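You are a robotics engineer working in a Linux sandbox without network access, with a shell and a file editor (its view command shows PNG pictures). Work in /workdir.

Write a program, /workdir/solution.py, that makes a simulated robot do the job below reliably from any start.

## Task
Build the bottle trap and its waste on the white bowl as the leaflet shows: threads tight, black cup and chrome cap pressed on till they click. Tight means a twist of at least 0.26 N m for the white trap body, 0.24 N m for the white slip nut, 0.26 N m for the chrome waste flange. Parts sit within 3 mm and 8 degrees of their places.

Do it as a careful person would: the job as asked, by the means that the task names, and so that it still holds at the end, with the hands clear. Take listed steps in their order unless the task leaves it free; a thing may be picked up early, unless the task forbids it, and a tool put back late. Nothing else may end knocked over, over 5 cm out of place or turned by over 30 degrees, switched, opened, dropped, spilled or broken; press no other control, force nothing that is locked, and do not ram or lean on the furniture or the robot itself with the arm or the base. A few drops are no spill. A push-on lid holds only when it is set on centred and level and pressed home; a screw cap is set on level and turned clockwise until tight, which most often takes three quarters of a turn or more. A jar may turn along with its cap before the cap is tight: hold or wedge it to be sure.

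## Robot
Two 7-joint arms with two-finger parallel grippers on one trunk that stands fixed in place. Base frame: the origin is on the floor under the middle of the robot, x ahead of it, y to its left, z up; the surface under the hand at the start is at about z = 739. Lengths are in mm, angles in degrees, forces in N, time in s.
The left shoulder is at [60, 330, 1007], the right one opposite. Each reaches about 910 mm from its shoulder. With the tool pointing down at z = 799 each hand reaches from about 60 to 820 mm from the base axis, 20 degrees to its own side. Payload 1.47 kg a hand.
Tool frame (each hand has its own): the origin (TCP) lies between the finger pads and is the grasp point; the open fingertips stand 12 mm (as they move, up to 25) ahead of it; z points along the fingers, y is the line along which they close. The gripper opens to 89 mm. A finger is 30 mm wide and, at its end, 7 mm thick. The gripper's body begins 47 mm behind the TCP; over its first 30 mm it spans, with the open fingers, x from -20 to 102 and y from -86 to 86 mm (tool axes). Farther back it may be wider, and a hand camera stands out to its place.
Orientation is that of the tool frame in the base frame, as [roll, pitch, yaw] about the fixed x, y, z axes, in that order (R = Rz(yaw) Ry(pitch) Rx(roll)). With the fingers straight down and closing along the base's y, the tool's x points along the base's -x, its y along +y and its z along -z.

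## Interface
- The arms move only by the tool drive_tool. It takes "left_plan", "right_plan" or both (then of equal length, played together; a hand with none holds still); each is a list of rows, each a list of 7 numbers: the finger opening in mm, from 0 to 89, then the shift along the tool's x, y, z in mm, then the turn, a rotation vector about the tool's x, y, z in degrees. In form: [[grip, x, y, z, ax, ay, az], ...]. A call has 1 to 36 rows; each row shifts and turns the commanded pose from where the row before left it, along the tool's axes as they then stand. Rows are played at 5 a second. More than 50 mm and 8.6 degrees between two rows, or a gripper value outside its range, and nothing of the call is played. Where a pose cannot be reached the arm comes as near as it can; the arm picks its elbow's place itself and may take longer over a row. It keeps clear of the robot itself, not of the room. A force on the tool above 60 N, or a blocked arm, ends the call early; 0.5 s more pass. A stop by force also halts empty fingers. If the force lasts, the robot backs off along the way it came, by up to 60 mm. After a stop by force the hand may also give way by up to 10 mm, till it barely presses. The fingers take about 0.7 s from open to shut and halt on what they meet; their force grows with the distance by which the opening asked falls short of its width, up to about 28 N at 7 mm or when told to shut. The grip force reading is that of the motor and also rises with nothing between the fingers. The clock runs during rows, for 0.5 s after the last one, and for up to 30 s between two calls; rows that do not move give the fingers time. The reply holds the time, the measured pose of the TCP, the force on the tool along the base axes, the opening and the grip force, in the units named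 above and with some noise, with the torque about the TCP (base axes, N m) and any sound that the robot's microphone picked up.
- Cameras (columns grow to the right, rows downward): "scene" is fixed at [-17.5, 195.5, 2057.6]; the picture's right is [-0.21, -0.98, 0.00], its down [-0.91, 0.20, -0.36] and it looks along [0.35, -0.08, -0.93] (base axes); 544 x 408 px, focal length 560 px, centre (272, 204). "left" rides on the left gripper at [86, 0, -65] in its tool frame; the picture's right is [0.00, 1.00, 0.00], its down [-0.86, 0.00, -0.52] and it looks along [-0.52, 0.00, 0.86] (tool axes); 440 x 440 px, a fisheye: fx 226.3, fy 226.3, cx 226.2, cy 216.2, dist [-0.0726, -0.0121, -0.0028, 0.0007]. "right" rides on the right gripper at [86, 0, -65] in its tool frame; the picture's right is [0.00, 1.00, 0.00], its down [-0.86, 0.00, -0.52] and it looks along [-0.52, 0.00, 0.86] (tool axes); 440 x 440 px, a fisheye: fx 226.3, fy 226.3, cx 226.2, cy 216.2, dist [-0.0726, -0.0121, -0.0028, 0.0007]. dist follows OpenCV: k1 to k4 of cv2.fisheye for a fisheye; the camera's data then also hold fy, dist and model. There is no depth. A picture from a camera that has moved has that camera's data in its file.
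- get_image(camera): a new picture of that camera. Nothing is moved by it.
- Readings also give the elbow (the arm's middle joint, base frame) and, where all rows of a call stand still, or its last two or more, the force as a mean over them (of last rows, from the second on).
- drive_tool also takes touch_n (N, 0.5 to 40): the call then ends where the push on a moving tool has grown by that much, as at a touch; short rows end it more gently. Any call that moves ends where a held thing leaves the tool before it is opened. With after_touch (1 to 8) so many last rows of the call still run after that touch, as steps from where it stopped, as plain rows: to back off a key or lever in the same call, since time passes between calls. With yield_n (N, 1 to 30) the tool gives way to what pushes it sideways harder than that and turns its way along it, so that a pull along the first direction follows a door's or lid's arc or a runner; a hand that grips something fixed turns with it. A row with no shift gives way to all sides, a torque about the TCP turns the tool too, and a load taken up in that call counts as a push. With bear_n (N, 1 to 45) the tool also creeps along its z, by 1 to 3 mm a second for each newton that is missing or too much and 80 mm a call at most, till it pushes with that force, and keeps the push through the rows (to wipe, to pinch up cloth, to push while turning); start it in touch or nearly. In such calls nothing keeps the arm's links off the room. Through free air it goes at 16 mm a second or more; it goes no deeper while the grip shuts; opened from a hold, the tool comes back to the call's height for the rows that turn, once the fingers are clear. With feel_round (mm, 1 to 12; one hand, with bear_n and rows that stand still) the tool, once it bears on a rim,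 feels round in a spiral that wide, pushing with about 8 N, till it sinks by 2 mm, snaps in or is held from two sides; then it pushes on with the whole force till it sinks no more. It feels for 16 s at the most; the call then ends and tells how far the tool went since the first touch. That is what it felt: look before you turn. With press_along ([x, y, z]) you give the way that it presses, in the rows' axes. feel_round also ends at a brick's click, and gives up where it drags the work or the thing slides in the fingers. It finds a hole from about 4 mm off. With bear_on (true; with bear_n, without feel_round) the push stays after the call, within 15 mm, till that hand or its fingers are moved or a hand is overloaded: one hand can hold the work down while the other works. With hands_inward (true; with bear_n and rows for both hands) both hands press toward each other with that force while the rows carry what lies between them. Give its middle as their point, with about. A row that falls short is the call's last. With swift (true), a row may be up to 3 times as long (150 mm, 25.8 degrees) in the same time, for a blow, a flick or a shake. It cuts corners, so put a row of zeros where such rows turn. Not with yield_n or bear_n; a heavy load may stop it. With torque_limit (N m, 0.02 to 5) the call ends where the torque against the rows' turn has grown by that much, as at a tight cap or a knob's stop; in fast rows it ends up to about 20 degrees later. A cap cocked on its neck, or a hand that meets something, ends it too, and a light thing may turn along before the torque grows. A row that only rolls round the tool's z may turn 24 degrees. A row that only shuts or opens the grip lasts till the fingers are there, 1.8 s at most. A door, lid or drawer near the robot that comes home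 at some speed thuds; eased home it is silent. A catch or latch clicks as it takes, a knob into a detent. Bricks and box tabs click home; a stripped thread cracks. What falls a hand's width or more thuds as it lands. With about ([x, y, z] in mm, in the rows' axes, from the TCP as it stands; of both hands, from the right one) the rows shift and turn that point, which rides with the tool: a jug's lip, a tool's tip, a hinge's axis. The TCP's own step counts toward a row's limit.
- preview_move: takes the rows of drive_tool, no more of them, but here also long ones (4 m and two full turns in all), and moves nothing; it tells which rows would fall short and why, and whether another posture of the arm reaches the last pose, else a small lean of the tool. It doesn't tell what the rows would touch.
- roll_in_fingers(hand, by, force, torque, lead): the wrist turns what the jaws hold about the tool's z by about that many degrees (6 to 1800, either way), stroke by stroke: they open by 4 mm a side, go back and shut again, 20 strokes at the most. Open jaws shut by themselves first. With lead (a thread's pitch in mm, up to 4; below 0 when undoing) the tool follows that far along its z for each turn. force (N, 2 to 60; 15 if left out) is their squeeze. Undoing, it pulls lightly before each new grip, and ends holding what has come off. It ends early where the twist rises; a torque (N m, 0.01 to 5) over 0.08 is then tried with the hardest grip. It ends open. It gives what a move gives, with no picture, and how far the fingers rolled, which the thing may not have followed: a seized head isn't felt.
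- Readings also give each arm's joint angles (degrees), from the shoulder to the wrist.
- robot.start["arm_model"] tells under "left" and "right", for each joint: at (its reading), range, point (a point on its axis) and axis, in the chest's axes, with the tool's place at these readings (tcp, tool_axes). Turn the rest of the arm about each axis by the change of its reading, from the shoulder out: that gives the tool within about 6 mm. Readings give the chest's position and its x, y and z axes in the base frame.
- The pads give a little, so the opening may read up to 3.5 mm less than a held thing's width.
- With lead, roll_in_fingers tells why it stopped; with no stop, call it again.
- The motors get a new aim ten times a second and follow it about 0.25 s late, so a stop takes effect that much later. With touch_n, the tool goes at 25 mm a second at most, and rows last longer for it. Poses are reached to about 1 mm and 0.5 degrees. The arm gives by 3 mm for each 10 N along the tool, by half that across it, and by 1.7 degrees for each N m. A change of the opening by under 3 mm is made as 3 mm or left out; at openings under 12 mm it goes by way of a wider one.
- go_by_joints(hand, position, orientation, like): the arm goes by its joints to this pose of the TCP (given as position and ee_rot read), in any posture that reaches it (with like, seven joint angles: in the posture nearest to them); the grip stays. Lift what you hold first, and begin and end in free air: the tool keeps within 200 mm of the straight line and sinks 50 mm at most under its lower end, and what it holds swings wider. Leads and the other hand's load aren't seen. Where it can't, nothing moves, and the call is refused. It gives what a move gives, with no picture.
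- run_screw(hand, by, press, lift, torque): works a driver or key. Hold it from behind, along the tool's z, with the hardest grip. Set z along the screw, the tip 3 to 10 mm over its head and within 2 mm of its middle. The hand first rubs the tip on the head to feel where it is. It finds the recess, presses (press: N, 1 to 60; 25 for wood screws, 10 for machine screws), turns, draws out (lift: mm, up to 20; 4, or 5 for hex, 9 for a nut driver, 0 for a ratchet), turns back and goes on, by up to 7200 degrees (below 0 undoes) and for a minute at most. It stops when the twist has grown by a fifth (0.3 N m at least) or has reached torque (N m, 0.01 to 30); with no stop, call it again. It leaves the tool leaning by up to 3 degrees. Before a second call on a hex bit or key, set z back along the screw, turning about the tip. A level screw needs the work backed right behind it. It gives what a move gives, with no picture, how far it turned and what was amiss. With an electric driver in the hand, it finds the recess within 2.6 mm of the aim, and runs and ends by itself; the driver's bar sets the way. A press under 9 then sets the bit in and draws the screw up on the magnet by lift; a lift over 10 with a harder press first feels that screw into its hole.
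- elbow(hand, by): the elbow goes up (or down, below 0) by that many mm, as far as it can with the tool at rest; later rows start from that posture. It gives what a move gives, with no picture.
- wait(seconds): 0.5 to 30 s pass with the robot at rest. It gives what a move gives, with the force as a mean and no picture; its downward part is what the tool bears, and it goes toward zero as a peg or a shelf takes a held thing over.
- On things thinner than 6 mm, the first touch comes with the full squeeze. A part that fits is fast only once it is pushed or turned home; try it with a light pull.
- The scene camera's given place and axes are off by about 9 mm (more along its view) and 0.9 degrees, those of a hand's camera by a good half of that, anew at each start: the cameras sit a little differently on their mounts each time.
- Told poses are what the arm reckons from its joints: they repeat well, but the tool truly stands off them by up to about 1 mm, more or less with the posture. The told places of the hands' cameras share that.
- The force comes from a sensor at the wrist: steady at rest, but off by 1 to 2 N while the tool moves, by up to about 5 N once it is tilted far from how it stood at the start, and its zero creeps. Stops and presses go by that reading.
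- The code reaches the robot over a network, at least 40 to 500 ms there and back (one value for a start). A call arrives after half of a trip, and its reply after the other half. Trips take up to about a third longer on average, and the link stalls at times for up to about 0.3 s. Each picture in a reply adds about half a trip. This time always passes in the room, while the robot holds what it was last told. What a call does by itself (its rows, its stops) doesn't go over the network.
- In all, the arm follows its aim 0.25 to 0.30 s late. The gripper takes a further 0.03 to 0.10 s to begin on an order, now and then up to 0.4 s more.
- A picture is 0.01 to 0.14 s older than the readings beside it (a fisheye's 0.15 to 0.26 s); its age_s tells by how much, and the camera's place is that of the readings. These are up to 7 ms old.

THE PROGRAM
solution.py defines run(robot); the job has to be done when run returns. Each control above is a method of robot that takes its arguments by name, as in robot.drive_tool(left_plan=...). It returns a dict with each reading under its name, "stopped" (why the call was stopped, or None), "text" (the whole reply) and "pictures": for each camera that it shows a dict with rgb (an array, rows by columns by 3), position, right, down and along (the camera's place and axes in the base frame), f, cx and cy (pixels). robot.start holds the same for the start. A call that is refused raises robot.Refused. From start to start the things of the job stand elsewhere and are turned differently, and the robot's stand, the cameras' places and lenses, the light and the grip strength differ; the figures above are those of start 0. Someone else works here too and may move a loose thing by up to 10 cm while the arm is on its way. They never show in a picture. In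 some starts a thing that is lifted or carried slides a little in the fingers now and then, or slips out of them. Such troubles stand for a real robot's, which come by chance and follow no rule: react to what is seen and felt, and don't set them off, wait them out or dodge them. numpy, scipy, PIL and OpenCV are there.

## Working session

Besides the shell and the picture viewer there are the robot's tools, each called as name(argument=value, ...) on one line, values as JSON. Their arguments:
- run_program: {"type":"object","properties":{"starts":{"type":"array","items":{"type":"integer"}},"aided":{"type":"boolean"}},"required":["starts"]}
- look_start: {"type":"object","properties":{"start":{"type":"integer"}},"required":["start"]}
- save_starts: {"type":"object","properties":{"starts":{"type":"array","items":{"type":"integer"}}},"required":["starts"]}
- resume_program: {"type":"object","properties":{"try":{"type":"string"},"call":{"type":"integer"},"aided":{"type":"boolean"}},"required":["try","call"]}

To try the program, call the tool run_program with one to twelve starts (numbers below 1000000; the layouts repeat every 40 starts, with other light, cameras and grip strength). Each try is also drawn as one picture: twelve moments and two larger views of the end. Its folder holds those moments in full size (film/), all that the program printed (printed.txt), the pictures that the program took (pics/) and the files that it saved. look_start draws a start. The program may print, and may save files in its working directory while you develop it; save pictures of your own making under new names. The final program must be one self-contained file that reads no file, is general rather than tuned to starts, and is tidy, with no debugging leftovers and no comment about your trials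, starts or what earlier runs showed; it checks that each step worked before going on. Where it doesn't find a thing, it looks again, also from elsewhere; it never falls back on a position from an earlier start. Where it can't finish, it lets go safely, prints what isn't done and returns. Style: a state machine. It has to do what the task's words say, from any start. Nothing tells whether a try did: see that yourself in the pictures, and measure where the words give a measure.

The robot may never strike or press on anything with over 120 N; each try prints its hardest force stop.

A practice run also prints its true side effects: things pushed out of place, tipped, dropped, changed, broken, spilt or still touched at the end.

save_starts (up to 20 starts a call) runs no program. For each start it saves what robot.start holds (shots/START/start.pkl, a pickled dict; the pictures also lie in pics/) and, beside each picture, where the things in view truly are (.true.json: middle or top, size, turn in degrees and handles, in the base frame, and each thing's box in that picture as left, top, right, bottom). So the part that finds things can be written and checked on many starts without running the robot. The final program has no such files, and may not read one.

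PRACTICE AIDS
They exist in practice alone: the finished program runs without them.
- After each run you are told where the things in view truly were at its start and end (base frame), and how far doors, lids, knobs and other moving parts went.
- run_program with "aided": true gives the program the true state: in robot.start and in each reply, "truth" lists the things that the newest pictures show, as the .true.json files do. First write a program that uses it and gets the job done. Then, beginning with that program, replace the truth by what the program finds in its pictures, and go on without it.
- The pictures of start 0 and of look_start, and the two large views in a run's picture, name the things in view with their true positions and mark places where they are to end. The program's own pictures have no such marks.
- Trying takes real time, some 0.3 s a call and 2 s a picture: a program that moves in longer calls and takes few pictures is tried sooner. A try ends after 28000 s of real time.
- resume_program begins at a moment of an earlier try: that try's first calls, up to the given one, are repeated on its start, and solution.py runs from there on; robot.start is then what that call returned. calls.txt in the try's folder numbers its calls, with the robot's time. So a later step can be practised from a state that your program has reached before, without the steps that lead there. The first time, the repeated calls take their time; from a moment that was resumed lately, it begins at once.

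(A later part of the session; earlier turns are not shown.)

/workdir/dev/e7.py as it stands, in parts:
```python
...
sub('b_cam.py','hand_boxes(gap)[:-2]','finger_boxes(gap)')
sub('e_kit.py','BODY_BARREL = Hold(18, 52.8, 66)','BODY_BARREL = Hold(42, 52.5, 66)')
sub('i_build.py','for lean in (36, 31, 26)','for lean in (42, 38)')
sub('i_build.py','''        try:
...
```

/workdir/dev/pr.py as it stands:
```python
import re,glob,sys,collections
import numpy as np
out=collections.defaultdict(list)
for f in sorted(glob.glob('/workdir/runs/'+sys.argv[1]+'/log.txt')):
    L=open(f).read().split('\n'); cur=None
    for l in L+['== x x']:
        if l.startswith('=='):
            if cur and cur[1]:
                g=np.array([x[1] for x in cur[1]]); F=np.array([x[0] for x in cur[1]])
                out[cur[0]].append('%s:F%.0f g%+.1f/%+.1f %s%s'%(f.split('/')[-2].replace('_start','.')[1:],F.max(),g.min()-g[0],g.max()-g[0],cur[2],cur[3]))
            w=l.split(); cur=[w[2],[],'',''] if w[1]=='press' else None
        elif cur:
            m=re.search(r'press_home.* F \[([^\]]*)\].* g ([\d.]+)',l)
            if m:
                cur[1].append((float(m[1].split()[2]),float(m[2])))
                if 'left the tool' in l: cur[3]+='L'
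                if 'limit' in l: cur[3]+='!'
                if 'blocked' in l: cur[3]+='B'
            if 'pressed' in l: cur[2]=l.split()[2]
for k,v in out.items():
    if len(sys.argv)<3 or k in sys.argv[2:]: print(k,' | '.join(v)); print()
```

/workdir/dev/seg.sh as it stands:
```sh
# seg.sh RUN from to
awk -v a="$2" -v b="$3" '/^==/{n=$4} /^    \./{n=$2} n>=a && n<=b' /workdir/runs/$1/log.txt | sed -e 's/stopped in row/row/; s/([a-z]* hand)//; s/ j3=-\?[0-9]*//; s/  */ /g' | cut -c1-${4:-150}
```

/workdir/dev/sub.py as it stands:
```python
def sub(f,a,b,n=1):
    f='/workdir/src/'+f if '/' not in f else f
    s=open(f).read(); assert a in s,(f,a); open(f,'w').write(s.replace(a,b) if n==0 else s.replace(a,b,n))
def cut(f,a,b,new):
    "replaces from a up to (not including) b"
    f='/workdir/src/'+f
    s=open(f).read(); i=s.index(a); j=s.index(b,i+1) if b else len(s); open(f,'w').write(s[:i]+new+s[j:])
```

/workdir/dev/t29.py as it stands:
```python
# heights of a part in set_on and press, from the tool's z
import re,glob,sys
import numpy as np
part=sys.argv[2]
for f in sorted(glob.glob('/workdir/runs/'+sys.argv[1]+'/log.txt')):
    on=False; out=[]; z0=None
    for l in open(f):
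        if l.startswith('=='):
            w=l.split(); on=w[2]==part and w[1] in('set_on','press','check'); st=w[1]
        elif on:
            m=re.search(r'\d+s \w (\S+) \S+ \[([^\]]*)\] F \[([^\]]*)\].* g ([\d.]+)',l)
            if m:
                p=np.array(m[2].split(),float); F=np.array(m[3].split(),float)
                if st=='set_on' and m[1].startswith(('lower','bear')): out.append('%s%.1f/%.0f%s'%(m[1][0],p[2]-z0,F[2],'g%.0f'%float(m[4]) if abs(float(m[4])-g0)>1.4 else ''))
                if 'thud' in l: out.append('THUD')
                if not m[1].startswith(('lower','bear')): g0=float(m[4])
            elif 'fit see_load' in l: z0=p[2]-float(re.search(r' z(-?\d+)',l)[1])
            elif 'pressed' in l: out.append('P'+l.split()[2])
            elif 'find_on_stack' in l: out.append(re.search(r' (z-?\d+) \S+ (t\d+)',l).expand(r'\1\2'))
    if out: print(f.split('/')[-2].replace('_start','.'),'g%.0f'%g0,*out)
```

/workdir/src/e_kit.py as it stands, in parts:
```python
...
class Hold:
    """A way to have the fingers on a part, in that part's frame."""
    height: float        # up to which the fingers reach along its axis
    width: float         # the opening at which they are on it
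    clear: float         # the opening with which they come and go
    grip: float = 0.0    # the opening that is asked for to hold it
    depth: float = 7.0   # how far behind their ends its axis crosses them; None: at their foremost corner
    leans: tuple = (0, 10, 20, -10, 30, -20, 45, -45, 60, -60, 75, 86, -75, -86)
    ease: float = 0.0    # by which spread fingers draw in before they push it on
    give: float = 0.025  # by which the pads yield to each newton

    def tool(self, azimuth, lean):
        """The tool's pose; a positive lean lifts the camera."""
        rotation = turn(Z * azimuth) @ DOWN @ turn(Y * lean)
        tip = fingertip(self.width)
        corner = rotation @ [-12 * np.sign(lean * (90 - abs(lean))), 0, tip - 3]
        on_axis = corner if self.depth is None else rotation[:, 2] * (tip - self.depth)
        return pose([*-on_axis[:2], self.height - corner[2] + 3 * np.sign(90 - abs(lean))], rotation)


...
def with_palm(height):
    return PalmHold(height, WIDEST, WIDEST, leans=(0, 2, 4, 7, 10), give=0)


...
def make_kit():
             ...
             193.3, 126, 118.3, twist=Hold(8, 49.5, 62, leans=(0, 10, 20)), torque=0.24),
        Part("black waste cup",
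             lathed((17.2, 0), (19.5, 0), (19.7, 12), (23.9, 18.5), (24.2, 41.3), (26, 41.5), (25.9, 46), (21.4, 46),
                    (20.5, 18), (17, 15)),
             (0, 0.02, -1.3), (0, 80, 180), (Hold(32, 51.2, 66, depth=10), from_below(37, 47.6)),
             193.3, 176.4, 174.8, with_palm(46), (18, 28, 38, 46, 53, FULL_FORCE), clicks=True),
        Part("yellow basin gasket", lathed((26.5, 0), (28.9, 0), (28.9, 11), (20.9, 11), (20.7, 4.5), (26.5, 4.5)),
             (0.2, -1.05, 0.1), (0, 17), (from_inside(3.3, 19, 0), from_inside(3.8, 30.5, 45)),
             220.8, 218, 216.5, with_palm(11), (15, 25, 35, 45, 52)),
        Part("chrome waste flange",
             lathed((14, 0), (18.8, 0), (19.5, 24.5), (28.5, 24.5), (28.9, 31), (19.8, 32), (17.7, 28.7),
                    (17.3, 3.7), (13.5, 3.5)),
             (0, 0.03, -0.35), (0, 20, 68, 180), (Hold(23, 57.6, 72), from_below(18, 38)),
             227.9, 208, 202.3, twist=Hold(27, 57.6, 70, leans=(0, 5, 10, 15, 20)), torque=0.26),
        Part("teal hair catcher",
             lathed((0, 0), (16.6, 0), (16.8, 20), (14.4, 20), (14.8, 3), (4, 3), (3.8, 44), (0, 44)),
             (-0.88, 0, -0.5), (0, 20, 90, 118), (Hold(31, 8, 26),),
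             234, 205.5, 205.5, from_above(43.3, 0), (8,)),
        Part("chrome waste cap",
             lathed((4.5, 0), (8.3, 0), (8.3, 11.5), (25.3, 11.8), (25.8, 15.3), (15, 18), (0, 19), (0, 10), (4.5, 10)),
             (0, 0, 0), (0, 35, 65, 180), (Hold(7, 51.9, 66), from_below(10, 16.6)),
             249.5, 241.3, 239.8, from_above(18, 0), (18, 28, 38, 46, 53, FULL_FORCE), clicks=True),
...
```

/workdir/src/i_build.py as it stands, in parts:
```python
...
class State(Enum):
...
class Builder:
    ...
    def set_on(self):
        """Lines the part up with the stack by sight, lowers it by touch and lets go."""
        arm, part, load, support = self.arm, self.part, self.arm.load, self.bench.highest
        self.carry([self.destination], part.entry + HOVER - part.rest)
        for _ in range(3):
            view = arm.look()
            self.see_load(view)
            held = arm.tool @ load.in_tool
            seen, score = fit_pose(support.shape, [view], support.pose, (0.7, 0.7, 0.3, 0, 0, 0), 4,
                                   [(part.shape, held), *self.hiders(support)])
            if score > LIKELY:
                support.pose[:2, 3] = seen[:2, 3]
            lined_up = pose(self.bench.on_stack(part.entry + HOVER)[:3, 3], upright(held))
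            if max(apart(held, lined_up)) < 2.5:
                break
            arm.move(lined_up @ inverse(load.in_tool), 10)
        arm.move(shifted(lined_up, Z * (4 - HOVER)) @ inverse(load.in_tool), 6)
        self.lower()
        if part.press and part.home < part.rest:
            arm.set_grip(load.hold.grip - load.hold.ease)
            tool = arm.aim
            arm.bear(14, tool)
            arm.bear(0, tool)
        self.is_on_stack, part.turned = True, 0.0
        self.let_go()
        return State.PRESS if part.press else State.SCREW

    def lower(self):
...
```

```bash
cd /workdir/src; cat a_geom.py b_cam.py
```

```text
"""Builds the bottle trap on its bowl, part by part, in the leaflet's order.

The parts are known by their shapes. The hand cameras are calibrated on the
bowl, and find each part by fitting its outline: on the table, in the fingers
and on the stack. Lengths are in mm, angles in degrees, poses 4 x 4 matrices.
"""
import itertools
from dataclasses import dataclass
from enum import Enum, auto
from functools import partial
from typing import NamedTuple

import cv2
import numpy as np
from scipy.optimize import linear_sum_assignment
from scipy.spatial import cKDTree
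from scipy.spatial.transform import Rotation

# ---------------------------------------------------------------- geometry

X, Y, Z = np.eye(3)
DOWN = np.diag([-1.0, 1.0, -1.0])
HANDS = ("left", "right")
CAMERA = np.array([86.0, 0.0, -65.0])
PALM = 47.0
WIDEST = 89.0


def first(items):
    return items[0]


def norm(v):
    return np.linalg.norm(v, axis=-1)


def unit(v):
    v = np.asarray(v, float)
    return v / (norm(v)[..., None] + 1e-12)


def turn(vector):
    """Rotation matrix of a rotation vector."""
    return cv2.Rodrigues(np.radians(np.asarray(vector, float)))[0]


def turn_vector(matrix):
    return Rotation.from_matrix(matrix[:3, :3]).as_rotvec(degrees=True)


def swing(a, b):
    """The smallest rotation that takes direction a to direction b."""
    axis = np.cross(a, b)
    if norm(axis) < 1e-9:
        axis = np.cross(a, X if abs(a[0]) < 0.9 else Y)
    return turn(unit(axis) * angle_between(a, b))


def angle_between(a, b):
    return np.degrees(np.arccos(np.clip(unit(a) @ unit(b), -1, 1)))


def heading(v):
    return np.degrees(np.arctan2(v[1], v[0]))


def wrap(angle):
    return (angle + 180) % 360 - 180


def pose(position=(0, 0, 0), rotation=np.eye(3)):
    result = np.eye(4)
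    result[:3, :3], result[:3, 3] = rotation, position
    return result


def inverse(p):
    return pose(-p[:3, 3] @ p[:3, :3], p[:3, :3].T)


def apply(p, points):
    return np.asarray(points, float) @ p[:3, :3].T + p[:3, 3]


def shifted(p, shift):
    return pose(p[:3, 3] + shift, p[:3, :3])


def turned(p, rotation, about):
    """Pose p after a rotation about a point, both in p's parent frame."""
    return pose(about - rotation @ about, rotation) @ p


def tilt_of(p):
    return angle_between(p[:3, 2], Z)


def upright(p):
    """The rotation of a pose, with its tilt taken out."""
    return swing(p[:3, 2], Z) @ p[:3, :3]


def between(a, b, share):
    rotation = a[:3, :3] @ turn(share * turn_vector(inverse(a) @ b))
    return pose(a[:3, 3] + share * (b[:3, 3] - a[:3, 3]), rotation)


def apart(a, b):
    """Distance and angle from one pose to another."""
    return norm(a[:3, 3] - b[:3, 3]), norm(turn_vector(inverse(a) @ b))


def fingertip(gap):
    """How far the fingertips stand ahead of the TCP at an opening."""
    return -30.3 + np.sqrt(55.0 ** 2 - (gap / 2 - 9.4) ** 2)


def finger_boxes(gap):
    """The fingers and their links as boxes, each two corners in the tool's frame."""
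    half, tip = gap / 2, fingertip(gap)
    finger = np.array([[[-15, half, tip - 40], [15, half + 7, tip]],
                       [[-10, half, tip - 45], [10, half + 16, tip - 8]],
                       [[-19, half + 2, tip - 66], [19, half + 27, tip - 38]],
                       [[-14, 30, -77], [14, max(half + 45, 64), tip - 52]]])
    return np.concatenate([finger, np.sort(finger * [1, -1, 1], axis=1)])


def hand_boxes(gap):
    """The fingers, and with them the gripper's body, the box on its back, and the camera on its strut."""
    return np.concatenate([finger_boxes(gap), [
        [[-28, -55, -77], [28, 55, -47]], [[-39, -55, -170], [39, 55, -77]], [[-62, -20, -113], [-39, 20, -75]],
        [[39, -14, -118], [80, 14, -73]], [[68, -18, -95], [106, 18, -56]]]])


# ----------------------------------------------------------------- cameras

class Calibration:
    """How an arm and its camera differ from what the robot tells of them."""

    def __init__(self):
        self.mount, self.offset, self.white = np.eye(4), np.zeros(3), None


class View:
    """A picture of a hand's fisheye camera, with the pose and the opening of that hand."""

    def __init__(self, picture, told_tool, gap, calibration):
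        self.rgb = np.asarray(picture["rgb"], np.float32)
        axes = np.column_stack([picture[k] for k in ("right", "down", "along")])
        self.told = pose(picture["position"], Rotation.from_matrix(axes).as_matrix())
        self.told_tool, self.calibration = told_tool, calibration
        self.fingers = finger_boxes(gap) + [[-2, -1, -1], [2, 1, 1]]
        self.centre = np.array([picture["cx"], picture["cy"]])
        self.angles = np.linspace(0, 1.3, 600)
        self.radii = picture["f"] * self.angles * np.polyval([*picture["dist"][::-1], 1], self.angles ** 2)

    @property
    def camera(self):
        return shifted(self.told, self.calibration.offset) @ self.calibration.mount

    @property
    def eye(self):
        return self.camera[:3, 3]

    def pixels(self, local):
        """Pixels of points that are given in the camera's frame."""
        off_axis = np.hypot(local[..., 0], local[..., 1]) + 1e-9
        radius = np.interp(np.arctan2(off_axis, local[..., 2]), self.angles, self.radii)
        return self.centre + local[..., :2] * (radius / off_axis)[..., None]

    def project(self, points):
        return self.pixels(apply(inverse(self.camera), points))

    def rays(self, pixels):
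        angles = np.interp(norm(pixels - self.centre), self.radii, self.angles)[:, None]
        return np.hstack([unit(pixels - self.centre) * np.sin(angles), np.cos(angles)]) @ self.camera[:3, :3].T

    def sample(self, pixels, image=None, interpolation=cv2.INTER_LINEAR):
        """Colours at an array of pixels with one or two leading axes."""
        image = self.rgb if image is None else image
        grid = pixels.astype(np.float32).reshape(-1, pixels.shape[-2], 2)
        values = cv2.remap(image, grid, None, interpolation, borderMode=cv2.BORDER_REPLICATE)
        return values.reshape(pixels.shape[:-1] + image.shape[2:])

    def tints(self, points):
        """Redness, blueness and brightness at some points, as logarithms against white."""
        colours = np.log(self.sample(self.project(points)) / self.calibration.white + 0.12)
        red, green, blue = np.moveaxis(colours, -1, 0)
        return np.stack([red - green, blue - green, colours.max(axis=-1)], axis=-1)

    def sees(self, points):
        """Which points are in the picture and not behind the camera's own hand."""
        pixels = self.project(points)
        seen = (norm(pixels - self.centre) < 206) & (pixels[..., 1] < 362)
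        to_tool = inverse(shifted(self.told_tool, self.calibration.offset))
        eye = apply(to_tool, self.eye)
        rays = apply(to_tool, points[seen]) - eye + 1e-9
        free = np.ones(len(rays), bool)
        for box in self.fingers:
            reach = (box - eye)[:, None] / rays
            enter, leave = reach.min(axis=0).max(axis=1), reach.max(axis=0).min(axis=1)
            free &= (enter > leave) | (enter > 1) | (leave < 0)
        seen[seen] = free
        return seen


def nearest(views, point, count):
    return sorted(views, key=lambda view: norm(view.eye - point))[:count]
```

```bash
cd /workdir/dev; sh seg.sh 038_start1035 670 722 140 | head -70; python3 t29.py '038*' gasket 2>&1 | tail -15 | cut -c1-200
```

```text
 . 670 1185s l back_out<let_go 3 [ 678.5 30.8 1036.5] F [-0.2 0.4 -0.3] Tz -0.04 g 71.9 
== screw flange 670 1185s real 1984
 . 671 1187s l set_grip<go 1 [ 678.6 30.9 1036.4] F [-0.3 0.8 0. ] Tz -0.07 g 68.9 
 . 672 1189s l go<approach J [ 679.9 26.6 1037.4] F [-0.2 0.3 0.2] Tz -0.04 g 68.9 dq2
 wrench left 20 90.29016642642625 218.29016642642625
 . 673 1191s r set_grip<go 1 [ 359.4 -440.2 1087.9] F [ 0.1 -0.7 0.2] Tz 0.01 g 70.4 
 . 674 1194s r go<approach J [683.8 -28.9 953.6] F [-0.5 -0.1 -0.8] Tz -0.06 g 70.4 dq1
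 . 675 1196s r reach_in<screw_held 10 [684.1 17.4 942.7] F [-0.3 -0.2 -0.3] Tz -0.03 g 70.4 
 . 676 1198s r set_grip<screw_held 1 [684.1 17.5 943.5] F [-0.6 -0.3 -0.3] Tz -0.06 g 47.5 
 . 677 1200s l reach_in<descend 7 [ 679.7 26.8 1003.8] F [-0.4 0.5 0.2] Tz -0.05 g 68.9 
 twist -0.05 turned 0
 . 678 1202s l set_grip<bear 1 [ 680. 26.6 1004.6] F [0.4 0. 0.3] Tz -0.06 g 57.2 
 . 679 1203s l bear<turn 2 [ 679.5 27.1 1004.5] F [ 1.8 -1.2 4.9] Tz -0.05 g 57.2 
 . 680 1207s l turn<run_on 16 [ 683.5 35.4 1003.9] F [ 1.2 -0.5 5.6] Tz 0.03 g 57.2 
 . 681 1208s l bear<release 2 [ 683.9 34.7 1003.9] F [0.6 0.9 0.6] Tz 0.01 g 57.2 
 . 682 1209s l set_grip<release 1 [ 683.4 34.7 1003.7] F [-0.1 0.6 -0.5] Tz -0.03 g 70.0 
 . 683 1213s l go_round<turn 16 [ 679.8 27. 1004.7] F [-0.1 0.7 0.3] Tz -0.06 g 70.0 
 twist -0.01 turned 128
 . 684 1215s l set_grip<bear 1 [ 676.2 26.6 1013.4] F [-1.4 1.3 2.5] Tz -0.06 g 0.0 row 1 : the held thing left the tool
 . 685 1216s l set_grip<bear 1 [ 680.6 27.7 1003.9] F [ 1.3 -0.1 1.3] Tz -0.05 g 0.0 
 . 686 1217s r set_grip<screw_held 1 [688.6 12.9 943.6] F [-0.4 -0.1 -0.3] Tz -0.05 g 69.5 
 . 687 1218s l bear<release 1 [ 680.5 27.4 1002.7] F [-0.3 0.5 0.2] Tz -0.05 g 0.0 
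 . 688 1219s l set_grip<release 1 [ 680.7 26.6 1004.2] F [-0.3 0.3 2.3] Tz -0.07 g 70.0 
SCREW: the fingers have missed the chrome waste flange
== recover flange 688 1219s real 2094
 . 689 1221s l back_out<recover 3 [ 680. 27.1 1036. ] F [-0.1 0.5 -0.4] Tz -0.05 g 69.5 
 . 690 1222s r back_out<recover 4 [688.1 -31.1 952.8] F [-0.7 0.1 -0.1] Tz -0.10 g 69.5 
== inspect flange 690 1222s real 2101
 . 691 1225s r go<park J [ 359.7 -440.3 1087.1] F [-0.4 -0.5 0.3] Tz 0.01 g 69.5 dq1
 . 692 1228s l go<look_at J [ 670.3 36.2 1032.5] F [-0.4 0.6 -0.2] Tz -0.04 g 69.5 dq0
 . 695 1232s l go<look_at J [ 670.5 35.9 1032.7] F [-0.1 0.5 -0.1] Tz -0.05 g 69.5 dq2
 outlet 0.75 yaw 271 true [685.0, 17.0, 831.0] z44 yaw-91 t0 bowl yaw113 t0 body yaw-91
 fit find_on_stack flange 0.84 moved [1.1 0.2 4.7] true [685.0, 30.0, 969.0] z207 yaw66 t0 err [-0.6 -0. -0.8] t0.4 yaw-89
 fit find_on_stack flange 0.83 moved [ 1.1 0.2 -1.1] true [685.0, 30.0, 969.0] z207 yaw66 t0 err [-0.6 0. -0.7] t0.3 yaw-89
 fit find_on_stack flange 0.84 moved [ 1.1 0.2 -7. ] true [685.0, 30.0, 969.0] z207 yaw66 t0 err [-0.6 0. -0.5] t0.4 yaw-89
 fit find_on_stack flange 0.51 moved [ 0.7 -0. -0.6] true [685.0, 30.0, 969.0] z207 yaw66 t0 err [-0.9 -0.3 11.8] t0.4 yaw-89
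 fit find_on_stack flange 0.50 moved [-0.4 -0.6 -4.1] true [685.0, 30.0, 969.0] z207 yaw66 t0 err [-1.4 -0.8 14.3] t2.2 yaw-89
 fit find_on_stack flange 0.44 moved [ 0.8 -1.1 1. ] true [685.0, 30.0, 969.0] z207 yaw66 t0 err [-0.1 -1.1 25.4] t2.4 yaw-89
== screw flange 697 1233s real 2110
 . 698 1236s l go<approach J [ 680.1 26.9 1038.4] F [-0.3 0.5 -0.2] Tz -0.06 g 69.5 dq5
 wrench left 20 90.29016642642625 218.29016642642625
 . 699 1239s r go<approach J [684.3 -29.8 953.7] F [-0.7 -0.3 0. ] Tz -0.08 g 69.5 dq0
 . 700 1242s r reach_in<screw_held 10 [683.8 17.4 943.6] F [-0.5 -0.1 -0.3] Tz -0.06 g 69.5 
 . 701 1244s r set_grip<screw_held 1 [684. 17. 943.8] F [-0.6 -0.2 -0.4] Tz -0.09 g 47.5 
 . 702 1246s l reach_in<descend 7 [ 679.6 27. 1003.7] F [-0.3 0.4 0.2] Tz -0.05 g 69.5 
 twist -0.05 turned 128
 . 703 1248s l set_grip<bear 1 [ 679.4 27. 1003.6] F [0.1 0.4 0.2] Tz -0.06 g 57.2 
 . 704 1249s l bear<turn 2 [ 679.7 26.8 1003.5] F [-1. 0.9 5.7] Tz -0.08 g 57.2 
 . 705 1253s l turn<run_on 16 [ 683.9 35.8 1002.6] F [1.1 1.6 4.6] Tz 0.02 g 57.2 
 . 706 1254s l bear<release 2 [ 684.2 35. 1003. ] F [0.5 2.2 0.1] Tz 0.02 g 57.2 
 . 707 1255s l set_grip<release 1 [ 683.5 34.8 1002.4] F [-0.4 0.9 -0.2] Tz -0.01 g 70.4 
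 . 708 1260s l go_round<turn 16 [ 679.5 26.8 1003.9] F [-0.2 0.1 0.4] Tz -0.03 g 70.4 
 twist 0.02 turned 256
 . 709 1261s l set_grip<bear 1 [ 679.8 26.9 1003.7] F [-0.1 0.1 0.3] Tz -0.06 g 56.8 
 . 710 1262s l bear<turn 2 [ 679.6 26.9 1003.6] F [0.6 0.2 5.4] Tz -0.04 g 56.8 
 . 711 1266s l turn<run_on 16 [ 683.7 35.7 1003. ] F [-0.4 1.5 6. ] Tz 0.03 g 56.8 
 . 712 1267s l bear<release 2 [ 683.6 35.5 1003.1] F [0.5 1.6 0.8] Tz 0.00 g 56.8 
 . 713 1268s l set_grip<release 1 [ 683.6 34.2 1002.8] F [-0.3 0.9 -0.4] Tz -0.02 g 70.4 
 . 714 1272s l go_round<turn 16 [ 679.4 27. 1003.3] F [0. 0.7 0.1] Tz -0.05 g 70.4 
 twist -0.02 turned 384
 . 715 1274s l set_grip<bear 1 [ 678.3 26.3 1006.1] F [-1.6 0.3 3.4] Tz -0.04 g 53.2 
 . 716 1275s r set_grip<screw_held 1 [684.1 17.2 944. ] F [-0.7 0. -0.3] Tz -0.09 g 69.5 
 . 717 1276s l bear<release 1 [ 679.7 26.6 1006.2] F [-0.6 0.3 1.1] Tz -0.06 g 53.2 
 . 718 1278s l set_grip<release 1 [ 679.7 26.9 1005.8] F [-0.2 0.4 0.1] Tz -0.05 g 70.4 
SCREW: the fingers have missed the chrome waste flange
== recover flange 718 1278s real 2249
 . 719 1279s l back_out<recover 3 [ 679.4 26.5 1036.3] F [-0.2 0.7 -0.1] Tz -0.06 g 70.4 
 . 720 1280s r back_out<recover 4 [684.1 -30. 953.8] F [-0.6 0.1 -0.2] Tz -0.07 g 69.5 
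== inspect flange 720 1280s real 2250
 . 721 1284s r go<park J [ 359.7 -440.5 1087.5] F [ 0. -0.5 -0.1] Tz 0.02 g 69.5 dq1
038.1000 g89 l219.0/-0 b216.5/8 b216.6/0 P0.1 z217t0
038.1001 g89 l214.8/1 b214.7/13 b215.0/1 P0.2 z216t0
038.1002 g89 l216.5/2 b216.9/11g21 b219.4/0 b219.3/3 THUD THUD
038.1004 g89 l217.0/3 b216.5/13 b216.6/1 P0.3 z217t0
038.1005 g89 l216.3/-0 b215.8/10 b215.9/0 THUD P0.0 z-19t90
038.1006 g89 l216.6/-1 b213.8/7 b213.9/-0 P-0.0 z217t0
038.1008 g89 l215.7/2 b215.4/11 b215.5/0 P-0.1 z216t0
038.1009 g89 l217.4/1 b216.9/11 b216.9/0 P-0.0 z217t0
038.1013 g89 l215.9/3 b213.1/11 b213.0/3 P0.5 z217t0
038.1015 g89 l216.6/2 b216.5/13 b216.7/1 P0.4 z216t0
038.1035 g89 l215.6/2 b212.9/10 b212.7/2 P-0.3 z217t0
```

```bash
cd /workdir/dev; cat > /tmp/ed.py <<'EOF'
from sub import *
sub('e_kit.py','''    give: float = 0.025  # by which the pads yield to each newton
''','''    give: float = 0.025  # by which the pads yield to each newton
    corner: float = 12.0  # how far off the middle of a leaning finger's end its height is taken
''')
sub('e_kit.py','[-12 * np.sign(lean','[-self.corner * np.sign(lean')
sub('e_kit.py','twist=Hold(27, 57.6, 70, leans=(0, 5, 10, 15, 20))','twist=Hold(26.7, 57.6, 70, leans=(0, 5, 10, 15, 20), corner=2)')
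sub('e_kit.py','220.8, 218, 216.5, with_palm(11), (15, 25, 35, 45, 52))','220.8, 216.5, 216.5, with_palm(11), (6,))')
sub('i_build.py','''        return State.PRESS if part.press else State.SCREW
''','''        if part.home == part.rest:
            return State.CHECK
        return State.PRESS if part.press else State.SCREW
''')
EOF
PYTHONPATH=. python3 /tmp/ed.py; cat t29.py; sh seg.sh 038_start1000 0 9999 140 | grep -A22 "== set_on gasket"; python3 t29.py '038*' catcher | cut -c1-150
```

```text
# heights of a part in set_on and press, from the tool's z
import re,glob,sys
import numpy as np
part=sys.argv[2]
for f in sorted(glob.glob('/workdir/runs/'+sys.argv[1]+'/log.txt')):
    on=False; out=[]; z0=None
    for l in open(f):
        if l.startswith('=='):
            w=l.split(); on=w[2]==part and w[1] in('set_on','press','check'); st=w[1]
        elif on:
            m=re.search(r'\d+s \w (\S+) \S+ \[([^\]]*)\] F \[([^\]]*)\].* g ([\d.]+)',l)
            if m:
                p=np.array(m[2].split(),float); F=np.array(m[3].split(),float)
                if st=='set_on' and m[1].startswith(('lower','bear')): out.append('%s%.1f/%.0f%s'%(m[1][0],p[2]-z0,F[2],'g%.0f'%float(m[4]) if abs(float(m[4])-g0)>1.4 else ''))
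                if 'thud' in l: out.append('THUD')
                if not m[1].startswith(('lower','bear')): g0=float(m[4])
            elif 'fit see_load' in l: z0=p[2]-float(re.search(r' z(-?\d+)',l)[1])
            elif 'pressed' in l: out.append('P'+l.split()[2])
            elif 'find_on_stack' in l: out.append(re.search(r' (z-?\d+) \S+ (t\d+)',l).expand(r'\1\2'))
    if out: print(f.split('/')[-2].replace('_start','.'),'g%.0f'%g0,*out)
== set_on gasket 569 1038s real 1685
 . 570 1041s r go<approach 3 [ 535.9 -247.5 895.2] F [ 0.5 -0.2 -0.5] Tz -0.01 g 18.5 
 . 571 1043s r go<approach J [ 538.2 106.3 1033.3] F [ 0.9 -0.1 -0.1] Tz -0.01 g 18.5 dq3
 . 572 1044s r go<approach 2 [ 538.3 106.2 1013.3] F [ 0.6 0. -0.1] Tz -0.01 g 18.5 
 fit see_load gasket 0.86 moved [-0.1 -0. 0. ] true [539.0, 106.0, 990.0] z237 yaw-176 t0 err [-1.3 -0.1 0.2] t0.4 yaw0
 fit see_load gasket 0.87 moved [-0.1 0. 0.1] true [539.0, 106.0, 990.0] z237 yaw-176 t0 err [-1.3 -0. 0.3] t0.5 yaw0
 fit see_load gasket 0.87 moved [-0.1 0. 0.1] true [539.0, 106.0, 990.0] z237 yaw-176 t0 err [-1.3 -0. 0.3] t0.5 yaw0
 support 0.80 [-0.4 -0.6 0.1] true [539.0, 106.0, 946.0] z175 yaw-56 t0 err [-1.3 -0.5 -0.2] t0.0 yaw0
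 . 575 1047s r set_on<run 2 [ 539.2 106.3 1001.2] F [ 0.7 0. -0.2] Tz -0.03 g 18.5 
 . 576 1049s r lower<set_on 5 [539.4 106.7 995.3] F [ 0.7 -0.1 -0.1] Tz -0.01 g 18.5 row 5 : TOUCH
 . 577 1051s r bear<set_on 3 [538.5 105.8 992.8] F [0.7 0.1 8.2] Tz 0.00 g 18.5 
 . 578 1052s r bear<set_on 3 [539. 106.2 992.9] F [0.4 0. 0.5] Tz 0.00 g 18.5 
 . 579 1054s r set_grip<let_go 1 [538.9 106.1 993. ] F [0.6 0. 0. ] Tz 0.00 g 0.0 
 . 580 1055s r back_out<let_go 3 [ 539.2 106.1 1029.5] F [ 0.5 -0.2 0. ] Tz -0.01 g 0.0 
== press gasket 580 1055s real 1718
 . 581 1057s r set_grip<go 1 [ 539.3 106.1 1029.7] F [ 0.6 -0.1 0. ] Tz -0.02 g 88.8 
 . 582 1059s r go<approach J [ 475.3 48.4 1043.2] F [ 0.4 -0.1 -0.1] Tz -0.01 g 88.8 dq4
 . 583 1061s r go<approach 8 [538.6 106.4 958.6] F [ 0.4 -0.1 0.2] Tz -0.01 g 88.8 
 . 585 1063s r press_home<press 1 [538. 105.4 954.4] F [ 0.4 -0.1 0.7] Tz -0.01 g 88.8 
 . 586 1067s r press_home<press 14 [538.4 105.9 929.6] F [0.3 0. 0.6] Tz -0.02 g 88.8 row 14 : TOUCH
 . 587 1069s r bear<press_home 3 [537.8 105.6 929.1] F [ 1.1 1.4 12.1] Tz 0.00 g 88.8 
 . 588 1070s r bear<press_home 3 [538.1 105.6 929. ] F [ 0.5 0.8 21. ] Tz 0.00 g 88.8 
 . 589 1072s r bear<press_home 5 [538.2 105.3 929.2] F [0.4 0.3 2.3] Tz 0.00 g 88.8 
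038.1000 g0 l203.8/4 P-0.0 z205t0
038.1001 g0 l203.4/4 P0.1 z204t0
038.1004 g0 l204.4/4 P0.1 z205t0
038.1006 g0 l204.0/2 P0.2 z205t0
038.1008 g0 l203.4/3 P-0.2 z204t0
038.1009 g0 l203.9/1 P-0.0 z205t0
038.1013 g0 l204.3/4 P0.1 z205t0
038.1015 g0 l204.1/2 P0.2 z204t0
038.1035 g0 l204.4/4 P0.5 z205t0
```

```bash
cd /workdir/dev; sh seg.sh 038_start1008 0 9999 140 | grep -A22 "== press pipe" | head -48;  sh seg.sh 038_start1009 0 9999 170 | grep -A25 "== press washer" | head -50
```

```text
== press pipe 317 535s real 944
 . 318 537s l set_grip<go 1 [ 496.6 107. 1012.9] F [-0.4 0.5 -0.4] Tz 0.00 g 88.8 
 . 319 538s l go<approach J [ 496.4 107.2 1013.9] F [-0.2 0.3 -0.1] Tz 0.00 g 88.8 dq4
 . 320 539s l go<approach 4 [496.4 106.6 954.2] F [-0.1 0.4 0.2] Tz 0.00 g 88.8 
 . 322 541s l press_home<press 1 [496.9 106.7 949.6] F [-0.4 0.9 -0.7] Tz 0.00 g 88.8 
 . 323 544s l press_home<press 25 [497.3 106.2 925.5] F [-0.5 0.2 0. ] Tz 0.00 g 88.8 row 14 : TOUCH
 . 324 546s l bear<press_home 4 [496.1 106.1 925.2] F [ 0.7 -1.4 15.9] Tz 0.01 g 88.8 
 . 325 547s l bear<press_home 2 [496.6 106. 923.8] F [ 0.4 -1.2 22.3] Tz 0.00 g 88.8 
 . 326 548s l bear<press_home 2 [496.6 106.1 922.4] F [ 0.5 -0.9 29.3] Tz 0.02 g 88.8 
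 . 327 549s l bear<press_home 2 [496.5 106.2 920.9] F [-0.6 -1.1 35.7] Tz 0.00 g 88.8 
 . 328 550s l bear<press_home 2 [496.4 106.5 914.1] F [ 2.6 -1.6 34.8] Tz 0.01 g 88.8 
 . 329 552s l bear<press_home 8 [496.4 107.5 913.3] F [ 0.1 0.4 -0.1] Tz 0.01 g 88.8 
 . 330 553s l back_out<press_home 3 [496.1 107.6 954.3] F [-0.4 0.5 -0.9] Tz 0.00 g 88.8 
 pressed pipe 14.6 clicks 0
PRESS: the grey inlet pipe stands 14.6 mm off its place
== recover pipe 330 553s real 979
== inspect pipe 330 553s real 979
 . 331 554s l go<look_at J [ 496.1 106.7 1001.9] F [-0.3 0.2 -0.4] Tz 0.00 g 88.8 dq4
 . 334 558s l go<look_at J [ 497. 106.6 1001.8] F [ 0.1 0.4 -0.6] Tz 0.00 g 88.8 dq1
 fit find_on_stack pipe 0.67 moved [-0.5 0.4 4.9] true [496.0, 107.0, 912.0] z111 yaw165 t0 err [-0.2 0.3 -8.1] t0.3 yaw0
 fit find_on_stack pipe 0.73 moved [-0.6 0.5 5. ] true [496.0, 107.0, 912.0] z111 yaw165 t0 err [-0.2 0.3 -2. ] t0.1 yaw0
 fit find_on_stack pipe 0.78 moved [-0.6 0.4 1.5] true [496.0, 107.0, 912.0] z111 yaw165 t0 err [-0.2 0.2 0.5] t0.2 yaw0
 fit find_on_stack pipe 0.78 moved [-0.7 0.5 -4.1] true [496.0, 107.0, 912.0] z111 yaw165 t0 err [-0.2 0.2 1. ] t0.1 yaw-0
--
== press pipe 336 560s real 985
 . 337 562s l go<approach J [496.3 106.3 954.1] F [ 0.1 0.2 -0.5] Tz -0.01 g 88.8 dq1
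 . 339 564s l press_home<press 1 [497.2 107. 949.2] F [-0.1 0.4 -0.6] Tz 0.00 g 88.8 
 . 340 568s l press_home<press 25 [497.5 107.2 913.2] F [-0.3 0.6 0.2] Tz 0.00 g 88.8 row 18 : TOUCH
 . 341 570s l bear<press_home 4 [497. 107.1 913. ] F [ 0.3 1.7 18.4] Tz -0.01 g 88.8 
 . 342 571s l bear<press_home 2 [496.9 106.8 913. ] F [ 1.1 1.1 24.9] Tz -0.01 g 88.8 
 . 343 572s l bear<press_home 2 [496.7 106.9 912.9] F [ 1.2 1.6 31.4] Tz -0.01 g 88.8 
 . 344 573s l bear<press_home 2 [497.2 106.7 911.4] F [ 1.1 1.6 35.9] Tz -0.02 g 88.8 
 . 345 574s l bear<press_home 2 [496.5 106.9 905.6] F [ 2.8 0.5 35.3] Tz 0.02 g 88.8 
 . 346 576s l bear<press_home 8 [495.8 106.9 905.4] F [-0.1 0.5 0.1] Tz 0.00 g 88.8 
 . 347 577s l back_out<press_home 4 [495.4 107.2 954.3] F [-0.4 0.6 -0.6] Tz 0.00 g 88.8 
 pressed pipe 6.1 clicks 0
PRESS: the grey inlet pipe stands 6.1 mm off its place
== recover pipe 347 577s real 1019
== inspect pipe 347 577s real 1019
 . 348 578s l go<look_at J [ 496.8 106.9 1001.5] F [-0.4 0.2 -0.5] Tz 0.00 g 88.8 dq0
 . 351 583s l go<look_at J [ 496.7 107. 1001.3] F [-0.3 0.5 -0.4] Tz 0.00 g 88.8 dq1
 fit find_on_stack pipe 0.74 moved [-0.8 0.2 4.4] true [496.0, 107.0, 904.0] z103 yaw165 t1 err [-0.4 0.2 -0.6] t0.3 yaw0
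 fit find_on_stack pipe 0.77 moved [-1. 0. -0.7] true [496.0, 107.0, 904.0] z103 yaw165 t1 err [-0.4 0.2 0.4] t0.5 yaw-0
 fit find_on_stack pipe 0.77 moved [-1.1 -0. -6.3] true [496.0, 107.0, 904.0] z103 yaw165 t1 err [-0.4 0.1 0.7] t0.4 yaw-0
 fit find_on_stack pipe 0.59 moved [-0.9 0.2 -3.9] true [496.0, 107.0, 904.0] z103 yaw165 t1 err [-0.4 0.2 9.2] t0.3 yaw0
 fit find_on_stack pipe 0.49 moved [-1. 0.3 -1.2] true [496.0, 107.0, 904.0] z103 yaw165 t1 err [-0.3 0.1 17.8] t0.3 yaw-0
 fit find_on_stack pipe 0.45 moved [-0.3 0.9 -2. ] true [496.0, 107.0, 904.0] z103 yaw165 t1 err [-0.3 0.2 23. ] t0.8 yaw-0
--
== press washer 377 729s real 1262
 . 378 730s r set_grip<go 1 [ 449.7 -93.7 1012.1] F [-0.7 -0.3 0. ] Tz -0.08 g 35.9 
 . 379 733s r go<approach J [ 450.1 -86.8 1009.8] F [-0.4 -0.3 -0.1] Tz -0.02 g 35.9 dq7
 . 381 736s r press_home<press 1 [ 450.5 -88.2 1004.1] F [-0.4 -0.2 -0.1] Tz -0.02 g 35.9 
 . 382 744s r press_home<press 36 [450.9 -87.4 927. ] F [-0.1 -0.2 0. ] Tz -0.01 g 35.9 
 . 383 746s r press_home<press 8 [451.1 -87.4 914.2] F [-0.6 -0.5 0.2] Tz -0.01 g 35.9 row 8 : TOUCH
 . 384 748s r bear<press_home 2 [450.8 -87.8 913.8] F [-0.3 -0.5 9.7] Tz -0.01 g 36.5 
 . 385 750s r bear<press_home 2 [450.9 -87.7 914.5] F [-0.4 -0.3 -0.3] Tz -0.01 g 35.9 row 2 : the force on the tool passed its limit at 60 N (the readings are from
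PRESS: the right arm didn't get there: row 2 : the force on the tool passed its limit at 60 N (the readings are from after the stop); the commanded pose is now the measur
== recover washer 385 750s real 1291
 . 386 752s r back_out<recover 7 [ 450.2 -88. 1009.5] F [-0.2 -0.4 -0.3] Tz -0.01 g 35.9 
== inspect washer 386 752s real 1292
 . 387 754s r go<look_at J [ 450.5 -87.6 1004.8] F [-0.4 -0.2 -0.2] Tz -0.02 g 35.9 dq9
 . 390 759s r go<look_at J [ 450.5 -87.5 1005. ] F [-0.2 -0.2 -0.2] Tz -0.01 g 35.9 dq8
 fit find_on_stack washer 0.82 moved [-0. -0.6 -1.7] true [451.0, -88.0, 885.0] z125 yaw178 t0 err [-0.8 0.1 -0.5] t0.2 yaw-0
 fit find_on_stack washer 0.79 moved [-0. -0.8 -5.3] true [451.0, -88.0, 885.0] z125 yaw178 t0 err [-0.7 -0.1 1.8] t0.6 yaw0
 fit find_on_stack washer 0.70 moved [ 0.3 -0.5 -9.3] true [451.0, -88.0, 885.0] z125 yaw178 t0 err [-0.4 0.2 3.8] t0.7 yaw-0
 fit find_on_stack washer 0.58 moved [-0.1 -0.7 -1.2] true [451.0, -88.0, 885.0] z125 yaw178 t0 err [-0.9 0. 17.9] t0.1 yaw0
 fit find_on_stack washer 0.48 moved [ 0.6 0.2 -4.4] true [451.0, -88.0, 885.0] z125 yaw178 t0 err [-0.2 0.9 20.7] t0.3 yaw-0
 fit find_on_stack washer 0.42 moved [ 0.6 1.9 -5.1] true [451.0, -88.0, 885.0] z125 yaw178 t0 err [-0.1 2.7 26. ] t0.4 yaw-0
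 fit find_on_stack washer 0.27 moved [-0.1 0.2 -0.9] true [451.0, -88.0, 885.0] z125 yaw178 t0 err [-0.8 1. 36.2] t0.1 yaw0
 fit find_on_stack washer 0.24 moved [-0.3 -0.7 -1.2] true [451.0, -88.0, 885.0] z125 yaw178 t0 err [-1.1 0. 42. ] t0.2 yaw-0
 fit find_on_stack washer 0.36 moved [-2.8 2. 2.3] true [451.0, -88.0, 885.0] z125 yaw178 t0 err [-3.6 2.7 51.4] t0.5 yaw0
 fit find_on_stack washer 0.43 moved [-2.8 -0.5 0.7] true [451.0, -88.0, 885.0] z125 yaw178 t0 err [-3.6 0.1 55.8] t1.0 yaw0
 fit find_on_stack washer 0.45 moved [-0.1 -1. 1. ] true [451.0, -88.0, 885.0] z125 yaw178 t0 err [-0.9 -0.4 62.1] t1.1 yaw-0
 fit find_on_stack washer 0.50 moved [ 0.5 -0.5 -2.6] true [451.0, -88.0, 885.0] z125 yaw178 t0 err [-0.3 0.2 64.5] t0.5 yaw0
--
== press washer 392 760s real 1299
 . 393 763s r go<approach J [ 450.8 -87.2 1009.8] F [-0.3 -0.2 -0.5] Tz -0.02 g 35.9 dq8
 . 395 766s r press_home<press 1 [ 449.9 -88. 1004. ] F [-0.2 -0.3 0. ] Tz -0.02 g 35.9 
 . 396 774s r press_home<press 36 [450.5 -87.7 926.7] F [-0.2 -0.2 -0.1] Tz -0.02 g 35.9 
 . 397 776s r press_home<press 8 [450.5 -87.4 914.3] F [-0.4 -0.2 0.3] Tz -0.01 g 35.9 row 8 : the force on the tool passed its limit at 60 N (the readings are from
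 . 398 778s r bear<press_home 2 [450.5 -87.6 914. ] F [-0.8 0.2 9.7] Tz -0.03 g 36.5 
 . 399 780s r bear<press_home 2 [450.1 -87.3 914.4] F [-5.9 -0.2 22.1] Tz -0.04 g 33.5 
 . 400 782s r bear<press_home 4 [450.9 -87.5 915.4] F [-0.2 -0.3 0.3] Tz -0.02 g 34.3 row 4 : the held thing left the tool
 . 401 783s r bear<press_home 1 [451.1 -87.4 914.6] F [-0.6 -0.2 0.2] Tz -0.02 g 34.3 
 . 402 785s r back_out<press_home 7 [ 450.8 -87.1 1009.2] F [-0.2 -0.1 -0.4] Tz -0.01 g 34.3 
 pressed washer 0.2 clicks 0
== check washer 402 785s real 1341
 . 403 787s r go<look_at J [ 450.1 -86.9 1004.2] F [-0.1 -0.2 -0.3] Tz -0.02 g 34.3 dq10
 . 406 792s r go<look_at J [ 450.2 -87. 1004.4] F [-0.3 -0.2 -0.4] Tz -0.02 g 34.3 dq8
 fit find_on_stack washer 0.82 moved [ 0.3 -0.7 -2. ] true [451.0, -88.0, 885.0] z125 yaw173 t0 err [-0.5 0. -0.8] t0.2 yaw-0
== choose washer 408 793s real 1347
== locate nut 408 793s real 1347
 . 409 797s r go<look_at 1 [ 438. -94.9 1018.2] F [-0.2 -0.1 -0.1] Tz -0.02 g 34.3 
 . 410 800s r go<look_at J [287.5 17.4 894.6] F [-0.1 -0.6 -0.3] Tz -0.03 g 34.3 dq4
 . 411 801s r go<look_at 3 [287.4 17.6 854.9] F [-0.3 -0.7 -0.3] Tz -0.03 g 34.3 
 . 414 806s r go<look_at J [274.8 -3.3 857.8] F [-0.3 -0.2 -0.5] Tz -0.02 g 34.3 dq6
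 refine nut 0.77 true [274.0, -3.0, 766.0] z-0 yaw-171 t0 err [-0. -0. 0.3] t0.0 yaw0 bowl yaw31 t0 body yaw39
 fit is_at nut 0.84 moved [-0.1 0.3 -0. ] true [274.0, -3.0, 766.0] z-0 yaw-171 t0 err [-0.2 0.3 0.3] t0.0 yaw0 bowl yaw31 t0 body yaw39
```

```bash
cd /workdir/dev; python3 pr.py '038*' washer seal | cut -c1-220; ls ../runs/038_start1009; grep -il "hardest" ../runs/038_start1009/*.txt; sh seg.sh 038_start1003 142 165 150 | head -40
```

```text
seal 38.1000:F17 g-0.4/+1.3 -0.9L | 38.1001:F24 g-1.3/+1.6 -0.9L | 38.1002:F16 g-1.0/+1.8 -0.8L | 38.1003:F20 g-4.0/+0.4 -2.9L | 38.1003:F21 g+0.0/+10.8 -4.4 | 38.1004:F17 g+0.0/+1.2 -0.1L | 38.1005:F17 g+0.0/+1.3 0.0L |

washer 38.1000:F19 g-3.5/+1.5 -0.5L | 38.1001:F18 g+0.0/+1.1 -0.4L | 38.1002:F19 g-1.1/+0.4 -0.9L | 38.1004:F19 g+0.0/+1.2 -0.5L | 38.1005:F19 g+0.0/+1.4 -0.5L | 38.1006:F18 g+0.0/+1.2 -0.6L | 38.1008:F19 g+0.0/+1.2 -0.6

calls.txt
film
film.png
log.txt
pics
printed.txt
shots.pkl
snaps.pkl
solution.py
 . 142 284s l back_out<let_go 3 [670.1 65.8 867.8] F [-0.1 0. 0.1] Tz 0.01 g 0.0 
== press seal 142 284s real 385
 . 143 285s l set_grip<go 1 [670. 65.8 867.7] F [-0.1 0.1 0.1] Tz 0.01 g 41.2 
 . 144 286s l go<approach 1 [670.1 65.7 866.3] F [-0.4 0.2 0.4] Tz 0.02 g 41.2 
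 . 146 289s l press_home<press 1 [670.3 64.5 861.4] F [-0.5 -0.1 0.5] Tz 0.02 g 41.2 
 . 147 293s l press_home<press 15 [671. 64.9 839. ] F [-0.2 0.5 1. ] Tz 0.02 g 41.2 row 14 : TOUCH
 . 148 294s l bear<press_home 3 [668.6 65.4 835.6] F [ 1.1 -0.1 3.5] Tz 0.02 g 41.6 
 . 149 296s l press_home<press 2 [668.7 66.1 831.6] F [-0.9 1.1 3.1] Tz 0.01 g 41.2 row 2 : TOUCH
 . 150 298s l bear<press_home 3 [670.4 66.1 831.7] F [-3.2 2.5 14.2] Tz 0.01 g 37.2 
 . 151 300s l bear<press_home 2 [670.3 65.7 831.3] F [-2. 2.5 20.5] Tz 0.00 g 39.1 
 . 152 302s l bear<press_home 4 [670.4 65.7 831.8] F [-2.3 2.2 5.6] Tz 0.01 g 37.6 
 . 153 303s l back_out<press_home 3 [669.8 65. 856.2] F [-0.1 0.5 0.6] Tz 0.01 g 40.9 row 3 : the held thing left the tool
 . 154 304s l back_out<press_home 1 [669.9 65.2 866.6] F [-0.2 0.4 0. ] Tz 0.01 g 40.9 
 pressed seal -2.9 clicks 0
PRESS: the green bowl seal stands -2.9 mm off its place
== recover seal 154 304s real 435
== inspect seal 154 304s real 435
 . 155 306s l go<look_at J [670.2 64.7 866.4] F [0. 0.3 0.4] Tz 0.01 g 40.9 dq1
 . 158 311s l go<look_at J [670.4 65.5 866.4] F [-0.2 0.2 0.2] Tz 0.01 g 40.9 dq1
 fit find_on_stack seal 0.80 moved [0. 0.3 2.2] true [670.0, 66.0, 809.0] z51 yaw-51 t3 err [ 0.2 -0.3 -0.1] t2.5 yaw0
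 fit find_on_stack seal 0.79 moved [ 0. 0.2 -3.6] true [670.0, 66.0, 809.0] z51 yaw-51 t3 err [ 0.2 -0.3 0. ] t2.6 yaw0
== press seal 160 313s real 444
 . 161 316s l go<approach J [670.8 65.1 867.7] F [-0.3 0.1 0.2] Tz 0.01 g 40.9 dq0
 . 163 319s l press_home<press 1 [669.6 65.1 862.6] F [-0.3 0.5 -0.2] Tz 0.01 g 40.9 
 . 164 322s l press_home<press 15 [670.1 64.2 838.8] F [-0.5 0.5 0.9] Tz 0.02 g 40.9 row 14 : TOUCH
 . 165 324s l bear<press_home 3 [667.9 67.6 832.4] F [0.8 0.1 2.7] Tz 0.03 g 41.2 
```

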